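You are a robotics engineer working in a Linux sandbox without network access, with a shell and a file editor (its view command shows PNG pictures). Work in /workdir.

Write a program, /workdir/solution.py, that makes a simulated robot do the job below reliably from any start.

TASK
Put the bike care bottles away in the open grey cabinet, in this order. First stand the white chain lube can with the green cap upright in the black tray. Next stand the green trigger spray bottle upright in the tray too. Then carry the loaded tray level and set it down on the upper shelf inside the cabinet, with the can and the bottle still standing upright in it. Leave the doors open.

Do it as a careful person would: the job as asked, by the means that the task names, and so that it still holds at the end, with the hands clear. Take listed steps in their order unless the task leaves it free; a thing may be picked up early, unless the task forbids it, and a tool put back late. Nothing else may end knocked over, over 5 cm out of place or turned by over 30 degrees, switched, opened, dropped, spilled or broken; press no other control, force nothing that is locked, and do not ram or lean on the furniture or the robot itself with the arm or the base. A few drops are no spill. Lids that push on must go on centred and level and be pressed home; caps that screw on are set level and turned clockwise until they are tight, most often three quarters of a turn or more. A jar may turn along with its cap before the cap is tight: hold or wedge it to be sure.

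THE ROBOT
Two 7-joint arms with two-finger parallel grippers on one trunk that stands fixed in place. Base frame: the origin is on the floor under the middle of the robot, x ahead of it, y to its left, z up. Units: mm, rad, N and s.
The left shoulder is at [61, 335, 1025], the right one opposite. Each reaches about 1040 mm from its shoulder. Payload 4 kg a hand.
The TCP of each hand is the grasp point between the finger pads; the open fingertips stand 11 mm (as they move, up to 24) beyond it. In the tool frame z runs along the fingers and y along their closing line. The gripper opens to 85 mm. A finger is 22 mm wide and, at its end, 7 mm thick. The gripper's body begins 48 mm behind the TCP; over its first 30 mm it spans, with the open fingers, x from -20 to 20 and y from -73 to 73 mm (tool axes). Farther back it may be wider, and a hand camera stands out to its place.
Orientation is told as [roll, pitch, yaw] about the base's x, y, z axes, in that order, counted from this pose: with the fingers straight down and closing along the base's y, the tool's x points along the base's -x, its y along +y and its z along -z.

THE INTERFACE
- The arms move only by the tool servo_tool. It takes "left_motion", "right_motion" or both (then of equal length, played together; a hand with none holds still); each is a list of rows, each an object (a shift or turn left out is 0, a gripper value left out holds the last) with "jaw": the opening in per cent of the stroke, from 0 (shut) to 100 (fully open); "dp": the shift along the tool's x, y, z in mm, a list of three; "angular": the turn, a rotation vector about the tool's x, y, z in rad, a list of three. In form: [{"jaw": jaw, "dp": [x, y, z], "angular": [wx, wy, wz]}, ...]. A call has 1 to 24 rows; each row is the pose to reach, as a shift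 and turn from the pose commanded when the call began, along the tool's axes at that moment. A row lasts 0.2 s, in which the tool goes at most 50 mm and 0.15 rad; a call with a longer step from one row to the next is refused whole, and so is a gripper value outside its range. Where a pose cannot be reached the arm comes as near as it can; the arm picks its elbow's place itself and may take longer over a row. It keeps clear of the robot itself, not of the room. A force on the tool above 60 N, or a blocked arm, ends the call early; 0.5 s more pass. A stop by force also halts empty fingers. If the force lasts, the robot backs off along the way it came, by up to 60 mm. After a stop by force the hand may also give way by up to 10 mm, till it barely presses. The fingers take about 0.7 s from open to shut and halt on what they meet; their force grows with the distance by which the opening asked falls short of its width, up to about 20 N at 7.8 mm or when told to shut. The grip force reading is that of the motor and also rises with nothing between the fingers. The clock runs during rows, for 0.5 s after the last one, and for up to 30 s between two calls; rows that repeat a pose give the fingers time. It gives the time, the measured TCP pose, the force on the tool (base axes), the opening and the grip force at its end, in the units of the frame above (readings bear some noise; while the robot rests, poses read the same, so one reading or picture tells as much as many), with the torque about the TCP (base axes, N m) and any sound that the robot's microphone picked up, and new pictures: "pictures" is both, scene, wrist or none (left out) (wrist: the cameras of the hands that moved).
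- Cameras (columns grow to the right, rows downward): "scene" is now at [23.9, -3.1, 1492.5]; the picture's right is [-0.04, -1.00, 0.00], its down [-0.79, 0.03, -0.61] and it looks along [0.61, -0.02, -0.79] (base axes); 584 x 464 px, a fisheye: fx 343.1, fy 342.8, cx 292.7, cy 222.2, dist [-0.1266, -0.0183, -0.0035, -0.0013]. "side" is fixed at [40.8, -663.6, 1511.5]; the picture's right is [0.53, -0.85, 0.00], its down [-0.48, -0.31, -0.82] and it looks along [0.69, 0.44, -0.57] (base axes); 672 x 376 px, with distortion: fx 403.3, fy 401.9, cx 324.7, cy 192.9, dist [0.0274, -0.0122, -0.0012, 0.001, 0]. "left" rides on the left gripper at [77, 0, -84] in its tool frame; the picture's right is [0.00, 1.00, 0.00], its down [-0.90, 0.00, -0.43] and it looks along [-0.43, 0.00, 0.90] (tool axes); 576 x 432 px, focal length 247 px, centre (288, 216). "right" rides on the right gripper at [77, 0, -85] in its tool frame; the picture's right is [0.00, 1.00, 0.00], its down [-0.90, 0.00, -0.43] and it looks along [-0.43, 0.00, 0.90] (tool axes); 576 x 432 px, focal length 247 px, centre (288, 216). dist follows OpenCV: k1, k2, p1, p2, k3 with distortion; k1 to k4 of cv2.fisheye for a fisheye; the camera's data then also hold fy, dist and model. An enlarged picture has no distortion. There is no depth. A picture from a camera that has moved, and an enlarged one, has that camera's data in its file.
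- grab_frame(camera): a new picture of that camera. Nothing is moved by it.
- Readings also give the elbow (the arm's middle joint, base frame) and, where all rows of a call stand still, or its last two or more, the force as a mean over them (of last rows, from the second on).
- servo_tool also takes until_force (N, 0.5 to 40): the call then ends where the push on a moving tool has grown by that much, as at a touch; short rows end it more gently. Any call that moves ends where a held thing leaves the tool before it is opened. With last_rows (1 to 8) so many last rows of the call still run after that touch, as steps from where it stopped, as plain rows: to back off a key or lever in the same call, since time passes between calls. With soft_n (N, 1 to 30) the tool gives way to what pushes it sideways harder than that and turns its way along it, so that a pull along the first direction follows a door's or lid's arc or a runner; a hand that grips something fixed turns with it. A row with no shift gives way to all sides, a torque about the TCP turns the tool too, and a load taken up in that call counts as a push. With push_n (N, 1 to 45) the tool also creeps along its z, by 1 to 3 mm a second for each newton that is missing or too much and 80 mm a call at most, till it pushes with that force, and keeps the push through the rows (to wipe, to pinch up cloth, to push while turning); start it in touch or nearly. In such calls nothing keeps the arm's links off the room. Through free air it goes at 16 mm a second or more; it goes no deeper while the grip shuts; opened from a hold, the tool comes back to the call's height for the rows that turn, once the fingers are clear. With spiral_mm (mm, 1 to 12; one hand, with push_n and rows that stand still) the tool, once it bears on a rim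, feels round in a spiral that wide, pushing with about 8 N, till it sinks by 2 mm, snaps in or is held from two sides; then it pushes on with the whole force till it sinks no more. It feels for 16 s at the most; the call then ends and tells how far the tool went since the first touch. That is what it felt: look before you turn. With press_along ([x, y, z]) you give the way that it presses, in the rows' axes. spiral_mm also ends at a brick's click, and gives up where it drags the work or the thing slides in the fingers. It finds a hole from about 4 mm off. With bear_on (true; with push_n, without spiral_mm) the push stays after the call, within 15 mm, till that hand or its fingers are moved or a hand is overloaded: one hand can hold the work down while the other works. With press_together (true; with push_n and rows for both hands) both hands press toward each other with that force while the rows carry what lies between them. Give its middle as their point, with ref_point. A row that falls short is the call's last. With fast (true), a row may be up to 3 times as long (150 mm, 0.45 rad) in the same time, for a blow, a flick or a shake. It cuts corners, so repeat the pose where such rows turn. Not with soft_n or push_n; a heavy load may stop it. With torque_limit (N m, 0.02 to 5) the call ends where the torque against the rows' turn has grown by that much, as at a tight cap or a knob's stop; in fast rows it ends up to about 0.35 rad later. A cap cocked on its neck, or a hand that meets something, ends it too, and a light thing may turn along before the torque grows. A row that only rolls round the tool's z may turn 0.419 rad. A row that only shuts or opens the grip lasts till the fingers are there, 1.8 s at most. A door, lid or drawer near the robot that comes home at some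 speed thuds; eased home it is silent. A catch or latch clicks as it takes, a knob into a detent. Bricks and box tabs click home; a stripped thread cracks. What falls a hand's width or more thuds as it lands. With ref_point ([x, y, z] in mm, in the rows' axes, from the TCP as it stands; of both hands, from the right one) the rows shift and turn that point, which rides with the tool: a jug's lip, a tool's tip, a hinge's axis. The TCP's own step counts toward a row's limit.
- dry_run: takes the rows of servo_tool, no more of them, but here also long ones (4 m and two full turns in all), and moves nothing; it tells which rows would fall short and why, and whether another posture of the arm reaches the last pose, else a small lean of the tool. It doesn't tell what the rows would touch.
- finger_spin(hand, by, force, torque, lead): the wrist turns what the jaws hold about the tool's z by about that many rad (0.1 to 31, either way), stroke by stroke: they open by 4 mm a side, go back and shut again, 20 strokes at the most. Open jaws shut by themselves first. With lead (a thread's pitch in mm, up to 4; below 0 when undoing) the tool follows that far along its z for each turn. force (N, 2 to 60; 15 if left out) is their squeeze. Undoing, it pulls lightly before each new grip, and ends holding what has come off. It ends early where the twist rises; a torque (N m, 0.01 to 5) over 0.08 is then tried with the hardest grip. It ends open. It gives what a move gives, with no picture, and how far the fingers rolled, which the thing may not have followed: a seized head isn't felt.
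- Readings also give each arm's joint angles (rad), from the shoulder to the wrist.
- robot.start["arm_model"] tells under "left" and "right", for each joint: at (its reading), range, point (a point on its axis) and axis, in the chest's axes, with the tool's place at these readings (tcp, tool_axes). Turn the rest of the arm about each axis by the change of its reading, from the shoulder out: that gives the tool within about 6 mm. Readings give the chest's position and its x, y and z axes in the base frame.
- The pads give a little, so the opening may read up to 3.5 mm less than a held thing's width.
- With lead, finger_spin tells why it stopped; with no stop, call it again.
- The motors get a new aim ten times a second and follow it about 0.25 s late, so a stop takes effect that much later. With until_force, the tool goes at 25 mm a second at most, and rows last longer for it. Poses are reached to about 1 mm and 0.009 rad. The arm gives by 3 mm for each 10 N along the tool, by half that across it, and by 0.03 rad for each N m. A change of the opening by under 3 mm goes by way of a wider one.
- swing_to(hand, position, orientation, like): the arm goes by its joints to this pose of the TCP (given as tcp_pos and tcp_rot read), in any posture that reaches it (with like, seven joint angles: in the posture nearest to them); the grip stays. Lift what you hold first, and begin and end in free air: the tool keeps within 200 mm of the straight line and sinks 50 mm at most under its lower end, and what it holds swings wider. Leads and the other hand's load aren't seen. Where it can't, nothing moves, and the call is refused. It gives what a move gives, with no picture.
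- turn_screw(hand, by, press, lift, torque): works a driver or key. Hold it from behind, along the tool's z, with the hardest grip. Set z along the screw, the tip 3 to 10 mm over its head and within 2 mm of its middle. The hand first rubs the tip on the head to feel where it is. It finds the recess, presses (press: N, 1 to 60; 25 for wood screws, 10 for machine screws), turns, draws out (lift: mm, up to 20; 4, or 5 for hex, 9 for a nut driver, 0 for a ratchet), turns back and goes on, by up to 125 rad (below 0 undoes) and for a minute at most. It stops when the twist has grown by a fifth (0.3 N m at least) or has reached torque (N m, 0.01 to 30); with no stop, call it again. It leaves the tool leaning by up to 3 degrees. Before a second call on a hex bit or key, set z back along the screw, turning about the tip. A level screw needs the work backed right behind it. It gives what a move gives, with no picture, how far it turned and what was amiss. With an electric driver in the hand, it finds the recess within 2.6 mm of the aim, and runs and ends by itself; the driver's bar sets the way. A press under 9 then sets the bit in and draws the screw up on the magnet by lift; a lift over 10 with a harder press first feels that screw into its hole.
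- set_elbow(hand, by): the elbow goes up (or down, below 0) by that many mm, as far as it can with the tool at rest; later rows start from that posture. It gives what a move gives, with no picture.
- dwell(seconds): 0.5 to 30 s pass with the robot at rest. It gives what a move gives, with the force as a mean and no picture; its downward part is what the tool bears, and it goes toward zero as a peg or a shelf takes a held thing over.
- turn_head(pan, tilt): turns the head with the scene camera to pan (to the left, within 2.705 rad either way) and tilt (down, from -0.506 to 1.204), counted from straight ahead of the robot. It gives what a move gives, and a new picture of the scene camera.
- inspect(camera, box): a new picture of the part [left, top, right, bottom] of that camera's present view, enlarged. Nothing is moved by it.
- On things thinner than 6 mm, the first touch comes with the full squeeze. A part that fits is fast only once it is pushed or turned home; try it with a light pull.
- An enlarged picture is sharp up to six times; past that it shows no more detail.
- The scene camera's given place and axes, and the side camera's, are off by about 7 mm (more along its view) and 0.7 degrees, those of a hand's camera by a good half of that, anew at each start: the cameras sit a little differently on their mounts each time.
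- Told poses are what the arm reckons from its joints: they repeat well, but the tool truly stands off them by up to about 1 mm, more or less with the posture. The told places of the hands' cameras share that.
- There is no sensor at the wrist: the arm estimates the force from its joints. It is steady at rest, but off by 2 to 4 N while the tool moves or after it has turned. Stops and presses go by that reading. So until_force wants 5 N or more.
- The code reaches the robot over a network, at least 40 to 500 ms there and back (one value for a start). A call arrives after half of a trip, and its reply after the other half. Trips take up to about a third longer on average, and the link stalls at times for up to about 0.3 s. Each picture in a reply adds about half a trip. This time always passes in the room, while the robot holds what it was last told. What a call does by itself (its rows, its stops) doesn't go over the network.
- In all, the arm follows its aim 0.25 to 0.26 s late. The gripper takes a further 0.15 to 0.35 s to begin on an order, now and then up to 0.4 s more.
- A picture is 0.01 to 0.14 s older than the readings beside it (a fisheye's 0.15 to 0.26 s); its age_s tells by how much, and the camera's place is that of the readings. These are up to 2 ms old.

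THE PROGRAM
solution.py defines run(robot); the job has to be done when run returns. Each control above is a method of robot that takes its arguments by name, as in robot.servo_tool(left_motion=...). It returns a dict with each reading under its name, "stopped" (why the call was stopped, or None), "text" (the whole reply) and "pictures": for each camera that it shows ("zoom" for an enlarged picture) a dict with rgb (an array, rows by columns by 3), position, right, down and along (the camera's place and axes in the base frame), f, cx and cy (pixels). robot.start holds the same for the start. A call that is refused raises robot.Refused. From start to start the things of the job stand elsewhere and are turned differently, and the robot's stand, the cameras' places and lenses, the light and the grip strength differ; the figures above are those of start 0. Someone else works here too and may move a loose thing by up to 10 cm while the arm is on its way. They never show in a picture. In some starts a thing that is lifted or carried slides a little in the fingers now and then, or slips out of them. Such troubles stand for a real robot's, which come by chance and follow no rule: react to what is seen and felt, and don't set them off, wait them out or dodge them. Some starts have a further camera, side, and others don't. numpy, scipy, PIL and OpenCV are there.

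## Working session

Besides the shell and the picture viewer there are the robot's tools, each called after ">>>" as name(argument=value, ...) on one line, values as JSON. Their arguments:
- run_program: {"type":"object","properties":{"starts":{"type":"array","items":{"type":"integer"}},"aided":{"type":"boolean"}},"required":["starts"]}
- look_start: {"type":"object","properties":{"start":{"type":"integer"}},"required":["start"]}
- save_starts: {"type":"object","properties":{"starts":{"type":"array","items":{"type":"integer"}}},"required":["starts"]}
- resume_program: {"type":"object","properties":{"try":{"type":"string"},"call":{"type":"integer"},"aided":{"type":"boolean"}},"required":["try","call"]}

Start 0 reads:
t: 0.0
left_tcp_pos: [445.3, 115.4, 1126.2]
left_tcp_rot: [0.0, 0.0, 0.0]
left_contact_force: [0.0, 0.0, 0.0]
left_torque: [0.0, 0.0, 0.0]
left_grip_width: 85.1
left_finger_force: 0.1
left_joint angles: [0.218, 0.339, -0.442, 1.222, 0.143, 1.611, 2.51]
left_elbow: [196.0, 306.1, 1423.1]
right_tcp_pos: [362.9, -282.2, 1215.0]
right_tcp_rot: [0.0, 0.0, 0.0]
right_contact_force: [0.0, 0.0, 0.0]
right_torque: [0.0, 0.0, 0.0]
right_grip_width: 85.1
right_finger_force: 0.1
right_joint angles: [1.862, -0.265, 1.311, 1.339, 0.269, 1.862, 2.66]
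right_elbow: [100.0, -426.8, 1431.9]
chest position: [-0.1, -0.1, 1024.7]
chest axes: [[1.0, -0.0004, 0.0], [0.0004, 1.0, 0.0], [0.0, 0.0, 1.0]]
head pan, tilt: [-0.04, 0.911]
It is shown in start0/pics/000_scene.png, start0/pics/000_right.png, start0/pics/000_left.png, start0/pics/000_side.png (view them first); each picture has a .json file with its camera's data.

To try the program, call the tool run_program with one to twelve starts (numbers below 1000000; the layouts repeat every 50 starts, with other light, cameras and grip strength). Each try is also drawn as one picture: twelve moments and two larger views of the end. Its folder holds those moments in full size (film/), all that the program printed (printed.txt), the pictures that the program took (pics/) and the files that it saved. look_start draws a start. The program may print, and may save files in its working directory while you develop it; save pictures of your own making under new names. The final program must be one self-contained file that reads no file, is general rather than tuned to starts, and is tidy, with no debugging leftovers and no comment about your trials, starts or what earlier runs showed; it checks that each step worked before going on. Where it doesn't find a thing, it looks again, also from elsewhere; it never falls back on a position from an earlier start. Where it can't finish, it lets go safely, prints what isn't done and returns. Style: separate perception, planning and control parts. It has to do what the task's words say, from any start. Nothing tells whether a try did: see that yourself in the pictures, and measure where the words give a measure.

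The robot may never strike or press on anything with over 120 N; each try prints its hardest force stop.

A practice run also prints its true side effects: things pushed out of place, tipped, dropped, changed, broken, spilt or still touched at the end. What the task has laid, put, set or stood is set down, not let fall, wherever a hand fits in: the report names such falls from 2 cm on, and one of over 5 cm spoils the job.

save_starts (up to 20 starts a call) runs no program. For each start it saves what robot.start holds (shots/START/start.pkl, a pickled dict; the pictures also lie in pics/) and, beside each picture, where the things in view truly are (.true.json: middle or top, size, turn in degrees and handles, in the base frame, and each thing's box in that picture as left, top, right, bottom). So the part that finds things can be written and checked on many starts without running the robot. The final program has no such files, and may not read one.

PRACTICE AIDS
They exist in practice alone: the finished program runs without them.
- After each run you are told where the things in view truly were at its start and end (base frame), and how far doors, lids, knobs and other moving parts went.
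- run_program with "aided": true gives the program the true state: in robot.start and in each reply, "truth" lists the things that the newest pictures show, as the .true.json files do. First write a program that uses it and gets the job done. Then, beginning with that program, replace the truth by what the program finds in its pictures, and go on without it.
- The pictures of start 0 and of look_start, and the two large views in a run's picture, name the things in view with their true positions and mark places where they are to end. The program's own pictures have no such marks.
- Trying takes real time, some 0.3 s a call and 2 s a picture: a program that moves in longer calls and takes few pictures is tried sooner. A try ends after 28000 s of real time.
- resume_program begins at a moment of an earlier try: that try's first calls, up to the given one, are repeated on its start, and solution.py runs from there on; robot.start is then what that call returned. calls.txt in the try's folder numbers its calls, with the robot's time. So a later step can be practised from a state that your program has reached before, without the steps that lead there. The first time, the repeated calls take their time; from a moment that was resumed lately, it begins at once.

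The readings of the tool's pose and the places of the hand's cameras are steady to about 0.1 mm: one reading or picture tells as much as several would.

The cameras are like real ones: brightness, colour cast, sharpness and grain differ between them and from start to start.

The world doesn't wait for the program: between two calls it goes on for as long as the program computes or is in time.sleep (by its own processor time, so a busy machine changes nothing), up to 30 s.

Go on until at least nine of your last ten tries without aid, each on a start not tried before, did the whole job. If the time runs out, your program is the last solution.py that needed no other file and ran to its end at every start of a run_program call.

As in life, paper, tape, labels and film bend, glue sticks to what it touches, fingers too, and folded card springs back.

```bash
cd /workdir; ls -laR . | head -50; for f in start0/pics/*.json; do echo $f; cat $f; echo; done; nproc; free -g; python3 -c "import numpy, scipy, cv2, PIL; print(numpy.__version__, scipy.__version__, cv2.__version__, PIL.__version__)"
```

```text
.:
total 16
drwxr-xr-x  4 agent agent 4096 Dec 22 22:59 .
drwxr-xr-x 22 root  root  4096 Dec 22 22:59 ..
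drwxr-xr-x  2 agent agent 4096 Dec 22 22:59 pics
drwxr-xr-x  3 agent agent 4096 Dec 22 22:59 start0

./pics:
total 8
drwxr-xr-x 2 agent agent 4096 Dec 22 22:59 .
drwxr-xr-x 4 agent agent 4096 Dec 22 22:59 ..

./start0:
total 12
drwxr-xr-x 3 agent agent 4096 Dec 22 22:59 .
drwxr-xr-x 4 agent agent 4096 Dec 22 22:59 ..
drwxr-xr-x 2 agent agent 4096 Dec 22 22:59 pics

./start0/pics:
total 1304
drwxr-xr-x 2 agent agent   4096 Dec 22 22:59 .
drwxr-xr-x 3 agent agent   4096 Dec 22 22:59 ..
-rw-r--r-- 1 agent agent    193 Jan  1  1970 000_left.json
-rw-r--r-- 1 agent agent 314612 Jan  1  1970 000_left.png
-rw-r--r-- 1 agent agent    193 Jan  1  1970 000_right.json
-rw-r--r-- 1 agent agent 346540 Jan  1  1970 000_right.png
-rw-r--r-- 1 agent agent    273 Jan  1  1970 000_scene.json
-rw-r--r-- 1 agent agent 341698 Jan  1  1970 000_scene.png
-rw-r--r-- 1 agent agent    273 Jan  1  1970 000_side.json
-rw-r--r-- 1 agent agent 301978 Jan  1  1970 000_side.png
start0/pics/000_left.json
{"position": [367.1, 115.6, 1212.0], "right": [-0.0008, 1.0, 0.0006], "down": [0.9026, 0.0004, 0.4303], "along": [0.4303, 0.0009, -0.9026], "f": 246.9, "cx": 288.0, "cy": 216.0, "age_s": 0.013}
start0/pics/000_right.json
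{"position": [287.2, -282.3, 1299.0], "right": [-0.001, 1.0, -0.0002], "down": [0.9028, 0.001, 0.4302], "along": [0.4302, 0.0002, -0.9028], "f": 246.9, "cx": 288.0, "cy": 216.0, "age_s": 0.037}
start0/pics/000_scene.json
{"position": [23.9, -3.1, 1492.5], "right": [-0.0399, -0.9992, 0.0], "down": [-0.7895, 0.0315, -0.613], "along": [0.6125, -0.0244, -0.7901], "f": 343.1, "cx": 292.7, "cy": 222.2, "fy": 342.8, "dist": [-0.1266, -0.0183, -0.0035, -0.0013], "model": "fisheye", "age_s": 0.192}
start0/pics/000_side.json
{"position": [40.8, -663.6, 1511.5], "right": [0.5336, -0.8457, 0.0], "down": [-0.4837, -0.3052, -0.8203], "along": [0.6938, 0.4377, -0.5719], "f": 403.3, "cx": 324.7, "cy": 192.9, "fy": 401.9, "dist": [0.0274, -0.0122, -0.0012, 0.001, 0], "model": "radial", "age_s": 0.06}
2
               total        used        free      shared  buff/cache   available
Mem:               3           0           3           0           0           3
Swap:              0           0           0
2.3.5 1.16.1 4.12.0 12.3.0
```

View /workdir/start0/pics/000_scene.png

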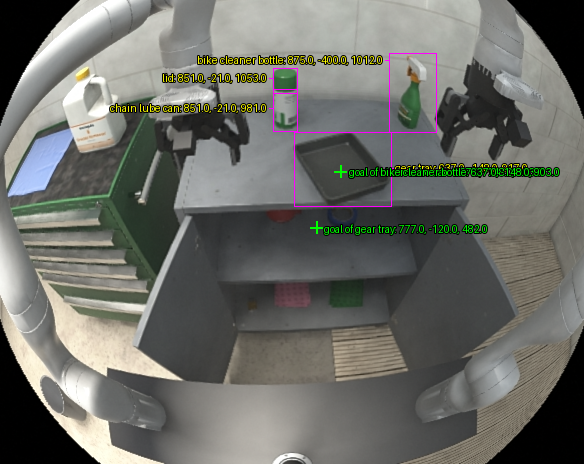

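View /workdir/start0/pics/000_side.png

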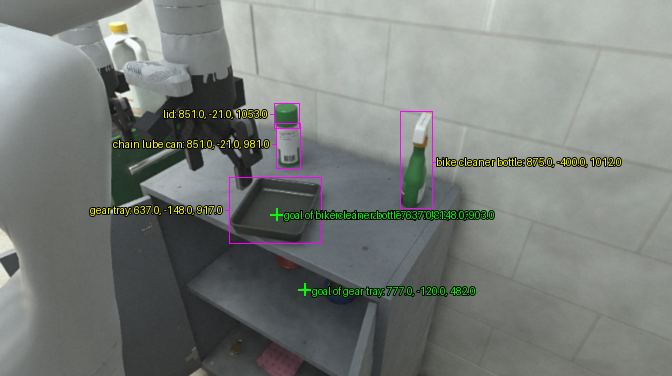

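View /workdir/start0/pics/000_left.png

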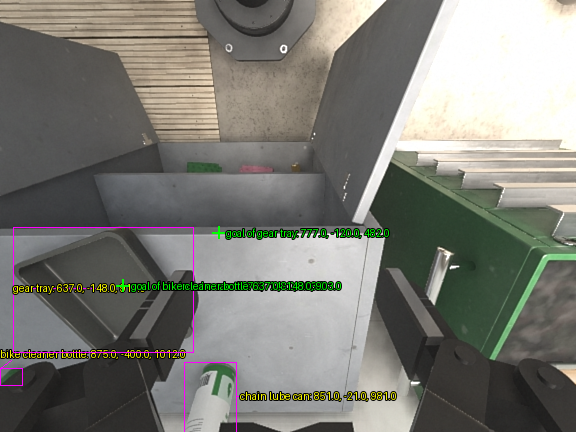

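View /workdir/start0/pics/000_right.png

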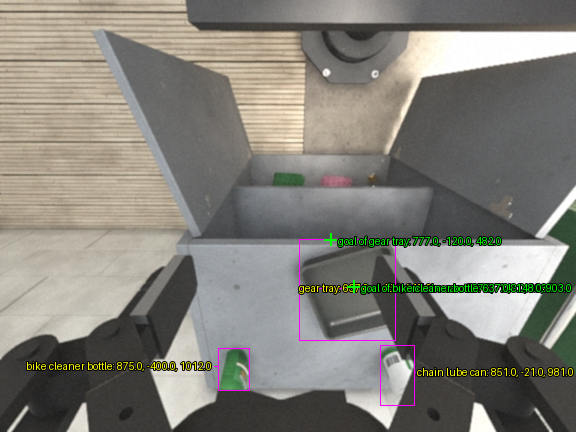

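>>> save_starts(starts=[0,1,2,3,4,5,6,7,8,9,10,11,12,13,14,15,16,17,18,19])

```text
shots/0: start.pkl, pics/000_scene.true.json, pics/000_right.true.json, pics/000_left.true.json, pics/000_side.true.json
shots/1: start.pkl, pics/000_scene.true.json, pics/000_right.true.json, pics/000_left.true.json, pics/000_side.true.json
shots/2: start.pkl, pics/000_scene.true.json, pics/000_right.true.json, pics/000_left.true.json, pics/000_side.true.json
shots/3: start.pkl, pics/000_scene.true.json, pics/000_right.true.json, pics/000_left.true.json, pics/000_side.true.json
shots/4: start.pkl, pics/000_scene.true.json, pics/000_right.true.json, pics/000_left.true.json, pics/000_side.true.json
shots/5: start.pkl, pics/000_scene.true.json, pics/000_right.true.json, pics/000_left.true.json, pics/000_side.true.json
shots/6: start.pkl, pics/000_scene.true.json, pics/000_right.true.json, pics/000_left.true.json, pics/000_side.true.json
shots/7: start.pkl, pics/000_scene.true.json, pics/000_right.true.json, pics/000_left.true.json, pics/000_side.true.json
shots/8: start.pkl, pics/000_scene.true.json, pics/000_right.true.json, pics/000_left.true.json, pics/000_side.true.json
shots/9: start.pkl, pics/000_scene.true.json, pics/000_right.true.json, pics/000_left.true.json, pics/000_side.true.json
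shots/10: start.pkl, pics/000_scene.true.json, pics/000_right.true.json, pics/000_left.true.json, pics/000_side.true.json
shots/11: start.pkl, pics/000_scene.true.json, pics/000_right.true.json, pics/000_left.true.json, pics/000_side.true.json
shots/12: start.pkl, pics/000_scene.true.json, pics/000_right.true.json, pics/000_left.true.json, pics/000_side.true.json
shots/13: start.pkl, pics/000_scene.true.json, pics/000_right.true.json, pics/000_left.true.json, pics/000_side.true.json
shots/14: start.pkl, pics/000_scene.true.json, pics/000_right.true.json, pics/000_left.true.json, pics/000_side.true.json
shots/15: start.pkl, pics/000_scene.true.json, pics/000_right.true.json, pics/000_left.true.json, pics/000_side.true.json
shots/16: start.pkl, pics/000_scene.true.json, pics/000_right.true.json, pics/000_left.true.json, pics/000_side.true.json
shots/17: start.pkl, pics/000_scene.true.json, pics/000_right.true.json, pics/000_left.true.json, pics/000_side.true.json
shots/18: start.pkl, pics/000_scene.true.json, pics/000_right.true.json, pics/000_left.true.json, pics/000_side.true.json
shots/19: start.pkl, pics/000_scene.true.json, pics/000_right.true.json, pics/000_left.true.json, pics/000_side.true.json
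```

```bash
cd /workdir; ls -R shots/0; cat shots/0/pics/000_scene.true.json; echo; python3 -c "
import pickle
s=pickle.load(open('shots/0/start.pkl','rb'))
for k,v in s.items():
    if k=='pictures':
        for c,p in v.items(): print(c,{a:(b if a!='rgb' else b.shape) for a,b in p.items()})
    else: print(k,':',v)
"
```

```text
shots/0:
pics
start.pkl

shots/0/pics:
000_left.json
000_left.png
000_left.true.json
000_right.json
000_right.png
000_right.true.json
000_scene.json
000_scene.png
000_scene.true.json
000_side.json
000_side.png
000_side.true.json
{"time_s": 0.0, "things": [{"name": "chain lube can", "centre": [851.0, -21.0, 981.0], "size": [66.0, 66.0, 162.0], "yaw": -170.0, "tilt": 0, "foot_top_z": [900.0, 1061.0], "box": [273, 89, 297, 131]}, {"name": "gear tray", "top": [637.0, -148.0, 903.0], "size": [146.0, 176.0], "yaw": 110.0}, {"name": "bike cleaner bottle", "centre": [875.0, -400.0, 1012.0], "size": [99.0, 52.0, 225.0], "yaw": -172.0, "tilt": 0, "foot_top_z": [900.0, 1125.0], "box": [389, 53, 436, 132]}, {"name": "gear tray", "centre": [637.0, -148.0, 917.0], "size": [170.0, 200.0, 34.0], "yaw": 110.0, "tilt": 0, "foot_top_z": [900.0, 934.0], "box": [294, 132, 391, 206]}, {"name": "top garage cabinet shelf", "top": [777.0, -120.0, 482.0], "size": [690.0, 406.0], "yaw": -90.0}, {"name": "lid", "centre": [851.0, -21.0, 1053.0], "size": [66.0, 66.0, 46.0], "yaw": -170.0, "tilt": 0, "foot_top_z": [1030.0, 1076.0], "box": [273, 68, 297, 93]}]}
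stopped : None
text : t: 0.0
left_tcp_pos: [445.3, 115.4, 1126.2]
left_tcp_rot: [0.0, 0.0, 0.0]
left_contact_force: [0.0, 0.0, 0.0]
left_torque: [0.0, 0.0, 0.0]
left_grip_width: 85.1
left_finger_force: 0.1
left_joint angles: [0.218, 0.339, -0.442, 1.222, 0.143, 1.611, 2.51]
left_elbow: [196.0, 306.1, 1423.1]
right_tcp_pos: [362.9, -282.2, 1215.0]
right_tcp_rot: [0.0, 0.0, 0.0]
right_contact_force: [0.0, 0.0, 0.0]
right_torque: [0.0, 0.0, 0.0]
right_grip_width: 85.1
right_finger_force: 0.1
right_joint angles: [1.862, -0.265, 1.311, 1.339, 0.269, 1.862, 2.66]
right_elbow: [100.0, -426.8, 1431.9]
chest position: [-0.1, -0.1, 1024.7]
chest axes: [[1.0, -0.0004, 0.0], [0.0004, 1.0, 0.0], [0.0, 0.0, 1.0]]
head pan, tilt: [-0.04, 0.911]
t : 0.0
left_tcp_pos : [445.3, 115.4, 1126.2]
left_tcp_rot : [0.0, 0.0, 0.0]
left_contact_force : [0.0, 0.0, 0.0]
left_torque : [0.0, 0.0, 0.0]
left_grip_width : 85.1
left_finger_force : 0.1
left_joint angles : [0.218, 0.339, -0.442, 1.222, 0.143, 1.611, 2.51]
left_elbow : [196.0, 306.1, 1423.1]
right_tcp_pos : [362.9, -282.2, 1215.0]
right_tcp_rot : [0.0, 0.0, 0.0]
right_contact_force : [0.0, 0.0, 0.0]
right_torque : [0.0, 0.0, 0.0]
right_grip_width : 85.1
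right_finger_force : 0.1
right_joint angles : [1.862, -0.265, 1.311, 1.339, 0.269, 1.862, 2.66]
right_elbow : [100.0, -426.8, 1431.9]
chest position : [-0.1, -0.1, 1024.7]
chest axes : [[1.0, -0.0004, 0.0], [0.0004, 1.0, 0.0], [0.0, 0.0, 1.0]]
head pan, tilt : [-0.04, 0.911]
scene {'position': array([  23.9,   -3.1, 1492.5]), 'right': array([-0.0399, -0.9992,  0.    ]), 'down': array([-0.7895,  0.0315, -0.613 ]), 'along': array([ 0.6125, -0.0244, -0.7901]), 'f': 343.1, 'cx': 292.7, 'cy': 222.2, 'fy': 342.8, 'dist': array([-0.1266, -0.0183, -0.0035, -0.0013]), 'model': 'fisheye', 'age_s': 0.192, 'rgb': (464, 584, 3)}
right {'position': array([ 287.2, -282.3, 1299. ]), 'right': array([-1.e-03,  1.e+00, -2.e-04]), 'down': array([0.9028, 0.001 , 0.4302]), 'along': array([ 4.302e-01,  2.000e-04, -9.028e-01]), 'f': 246.9, 'cx': 288.0, 'cy': 216.0, 'age_s': 0.037, 'rgb': (432, 576, 3)}
left {'position': array([ 367.1,  115.6, 1212. ]), 'right': array([-8.e-04,  1.e+00,  6.e-04]), 'down': array([9.026e-01, 4.000e-04, 4.303e-01]), 'along': array([ 4.303e-01,  9.000e-04, -9.026e-01]), 'f': 246.9, 'cx': 288.0, 'cy': 216.0, 'age_s': 0.013, 'rgb': (432, 576, 3)}
side {'position': array([  40.8, -663.6, 1511.5]), 'right': array([ 0.5336, -0.8457,  0.    ]), 'down': array([-0.4837, -0.3052, -0.8203]), 'along': array([ 0.6938,  0.4377, -0.5719]), 'f': 403.3, 'cx': 324.7, 'cy': 192.9, 'fy': 401.9, 'dist': array([ 0.0274, -0.0122, -0.0012,  0.001 ,  0.    ]), 'model': 'radial', 'age_s': 0.06, 'rgb': (376, 672, 3)}
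arm_model : {'left': {'at': [0.21729, 0.33912, -0.44139, 1.22243, 0.14312, 1.61024, 2.51048], 'range': [[-3.05433, 3.05433], [-2.19911, 2.19911], [-3.05433, 3.05433], [0.03491, 2.53073], [-3.05433, 3.05433], [-2.04204, 2.04204], [-3.05433, 3.05433]], 'point': [[60.0, 330.0, -128.4], [61.2, 335.2, 0.0], [130.9, 326.4, 198.4], [195.5, 306.2, 397.7], [359.9, 178.3, 406.8], [445.3, 115.7, 411.0], [445.2, 115.7, 243.5]], 'axis': [[0.0, 0.0, -1.0], [0.2156, 0.9765, 0.0], [0.3248, -0.0717, 0.9431], [0.5884, 0.796, -0.1421], [0.8069, -0.5894, 0.0393], [0.5898, 0.8075, 0.0005], [0.0002, 0.0005, -1.0]], 'slides': [False, False, False, False, False, False, False], 'tcp': [445.2, 115.7, 101.5], 'tool_axes': [[-1.0, -0.0003, -0.0002], [-0.0003, 1.0, 0.0005], [0.0002, 0.0005, -1.0]]}, 'right': {'at': [1.86262, -0.26546, 1.31039, 1.33884, 0.26808, 1.86244, 2.65971], 'range': [[-3.05433, 3.05433], [-2.19911, 2.19911], [-3.05433, 3.05433], [0.03491, 2.53073], [-3.05433, 3.05433], [-2.04204, 2.04204], [-3.05433, 3.05433]], 'point': [[60.0, -330.0, -128.4], [65.1, -328.5, 0.0], [87.1, -379.5, 203.0], [99.7, -427.1, 407.6], [273.3, -329.3, 469.2], [363.1, -282.0, 499.6], [363.0, -281.9, 332.2]], 'axis': [[0.0, 0.0, 1.0], [-0.9577, -0.2877, 0.0], [-0.0755, 0.2512, -0.965], [-0.5148, 0.819, 0.2534], [-0.8485, -0.4443, -0.2875], [-0.4638, 0.8859, -0.0003], [-0.0001, 0.0002, 1.0]], 'slides': [False, False, False, False, False, False, False], 'tcp': [363.0, -282.0, 190.1], 'tool_axes': [[-1.0, -0.0005, -0.0001], [-0.0005, 1.0, -0.0002], [0.0001, -0.0002, -1.0]]}}
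```

>>> save_starts(starts=[20,21,22,23,24,25,26,27,28,29])

```text
shots/20: start.pkl, pics/000_scene.true.json, pics/000_right.true.json, pics/000_left.true.json, pics/000_side.true.json
shots/21: start.pkl, pics/000_scene.true.json, pics/000_right.true.json, pics/000_left.true.json, pics/000_side.true.json
shots/22: start.pkl, pics/000_scene.true.json, pics/000_right.true.json, pics/000_left.true.json, pics/000_side.true.json
shots/23: start.pkl, pics/000_scene.true.json, pics/000_right.true.json, pics/000_left.true.json, pics/000_side.true.json
shots/24: start.pkl, pics/000_scene.true.json, pics/000_right.true.json, pics/000_left.true.json, pics/000_side.true.json
shots/25: start.pkl, pics/000_scene.true.json, pics/000_right.true.json, pics/000_left.true.json, pics/000_side.true.json
shots/26: start.pkl, pics/000_scene.true.json, pics/000_right.true.json, pics/000_left.true.json, pics/000_side.true.json
shots/27: start.pkl, pics/000_scene.true.json, pics/000_right.true.json, pics/000_left.true.json, pics/000_side.true.json
shots/28: start.pkl, pics/000_scene.true.json, pics/000_right.true.json, pics/000_left.true.json, pics/000_side.true.json
shots/29: start.pkl, pics/000_scene.true.json, pics/000_right.true.json, pics/000_left.true.json, pics/000_side.true.json
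```

```bash
cd /workdir; cat > summ.py <<'E'
import json,pickle,glob,os,numpy as np
for s in sorted(int(x) for x in os.listdir('shots')):
    th={}
    for f in glob.glob(f'shots/{s}/pics/*.true.json'):
        for t in json.load(open(f))['things']:
            th[(t['name'],'top' in t)]=t
    st=pickle.load(open(f'shots/{s}/start.pkl','rb'))
    print('==',s,list(st['pictures']),st['left_tcp_pos'],st['left_tcp_rot'],st['right_tcp_pos'],st['right_tcp_rot'],st['chest position'],st['head pan, tilt'])
    for k in sorted(th):
        t=th[k]
        if k==('gear tray',True) : continue
        print('   ',k[0],t.get('centre',t.get('top')),t['size'],t['yaw'],t.get('foot_top_z'))
E
python3 summ.py
```

```text
== 0 ['scene', 'right', 'left', 'side'] [445.3, 115.4, 1126.2] [0.0, 0.0, 0.0] [362.9, -282.2, 1215.0] [0.0, 0.0, 0.0] [-0.1, -0.1, 1024.7] [-0.04, 0.911]
    bike cleaner bottle [875.0, -400.0, 1012.0] [99.0, 52.0, 225.0] -172.0 [900.0, 1125.0]
    chain lube can [851.0, -21.0, 981.0] [66.0, 66.0, 162.0] -170.0 [900.0, 1061.0]
    gear tray [637.0, -148.0, 917.0] [170.0, 200.0, 34.0] 110.0 [900.0, 934.0]
    lid [851.0, -21.0, 1053.0] [66.0, 66.0, 46.0] -170.0 [1030.0, 1076.0]
    top garage cabinet shelf [777.0, -120.0, 482.0] [690.0, 406.0] -90.0 None
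== 1 ['scene', 'right', 'left', 'side'] [333.0, 549.5, 1182.4] [0.001, -0.002, -0.002] [332.9, -175.0, 1215.3] [0.0, 0.002, -0.002] [-0.1, 0.1, 1024.6] [-0.319, 1.023]
    bike cleaner bottle [761.0, -310.0, 1012.0] [99.0, 52.0, 225.0] -58.0 [900.0, 1125.0]Traceback (most recent call last):
  File "/workdir/summ.py", line 12, in <module>
    print('   ',k[0],t.get('centre',t.get('top')),t['size'],t['yaw'],t.get('foot_top_z'))
                                                  ~^^^^^^^^
KeyError: 'size'
```

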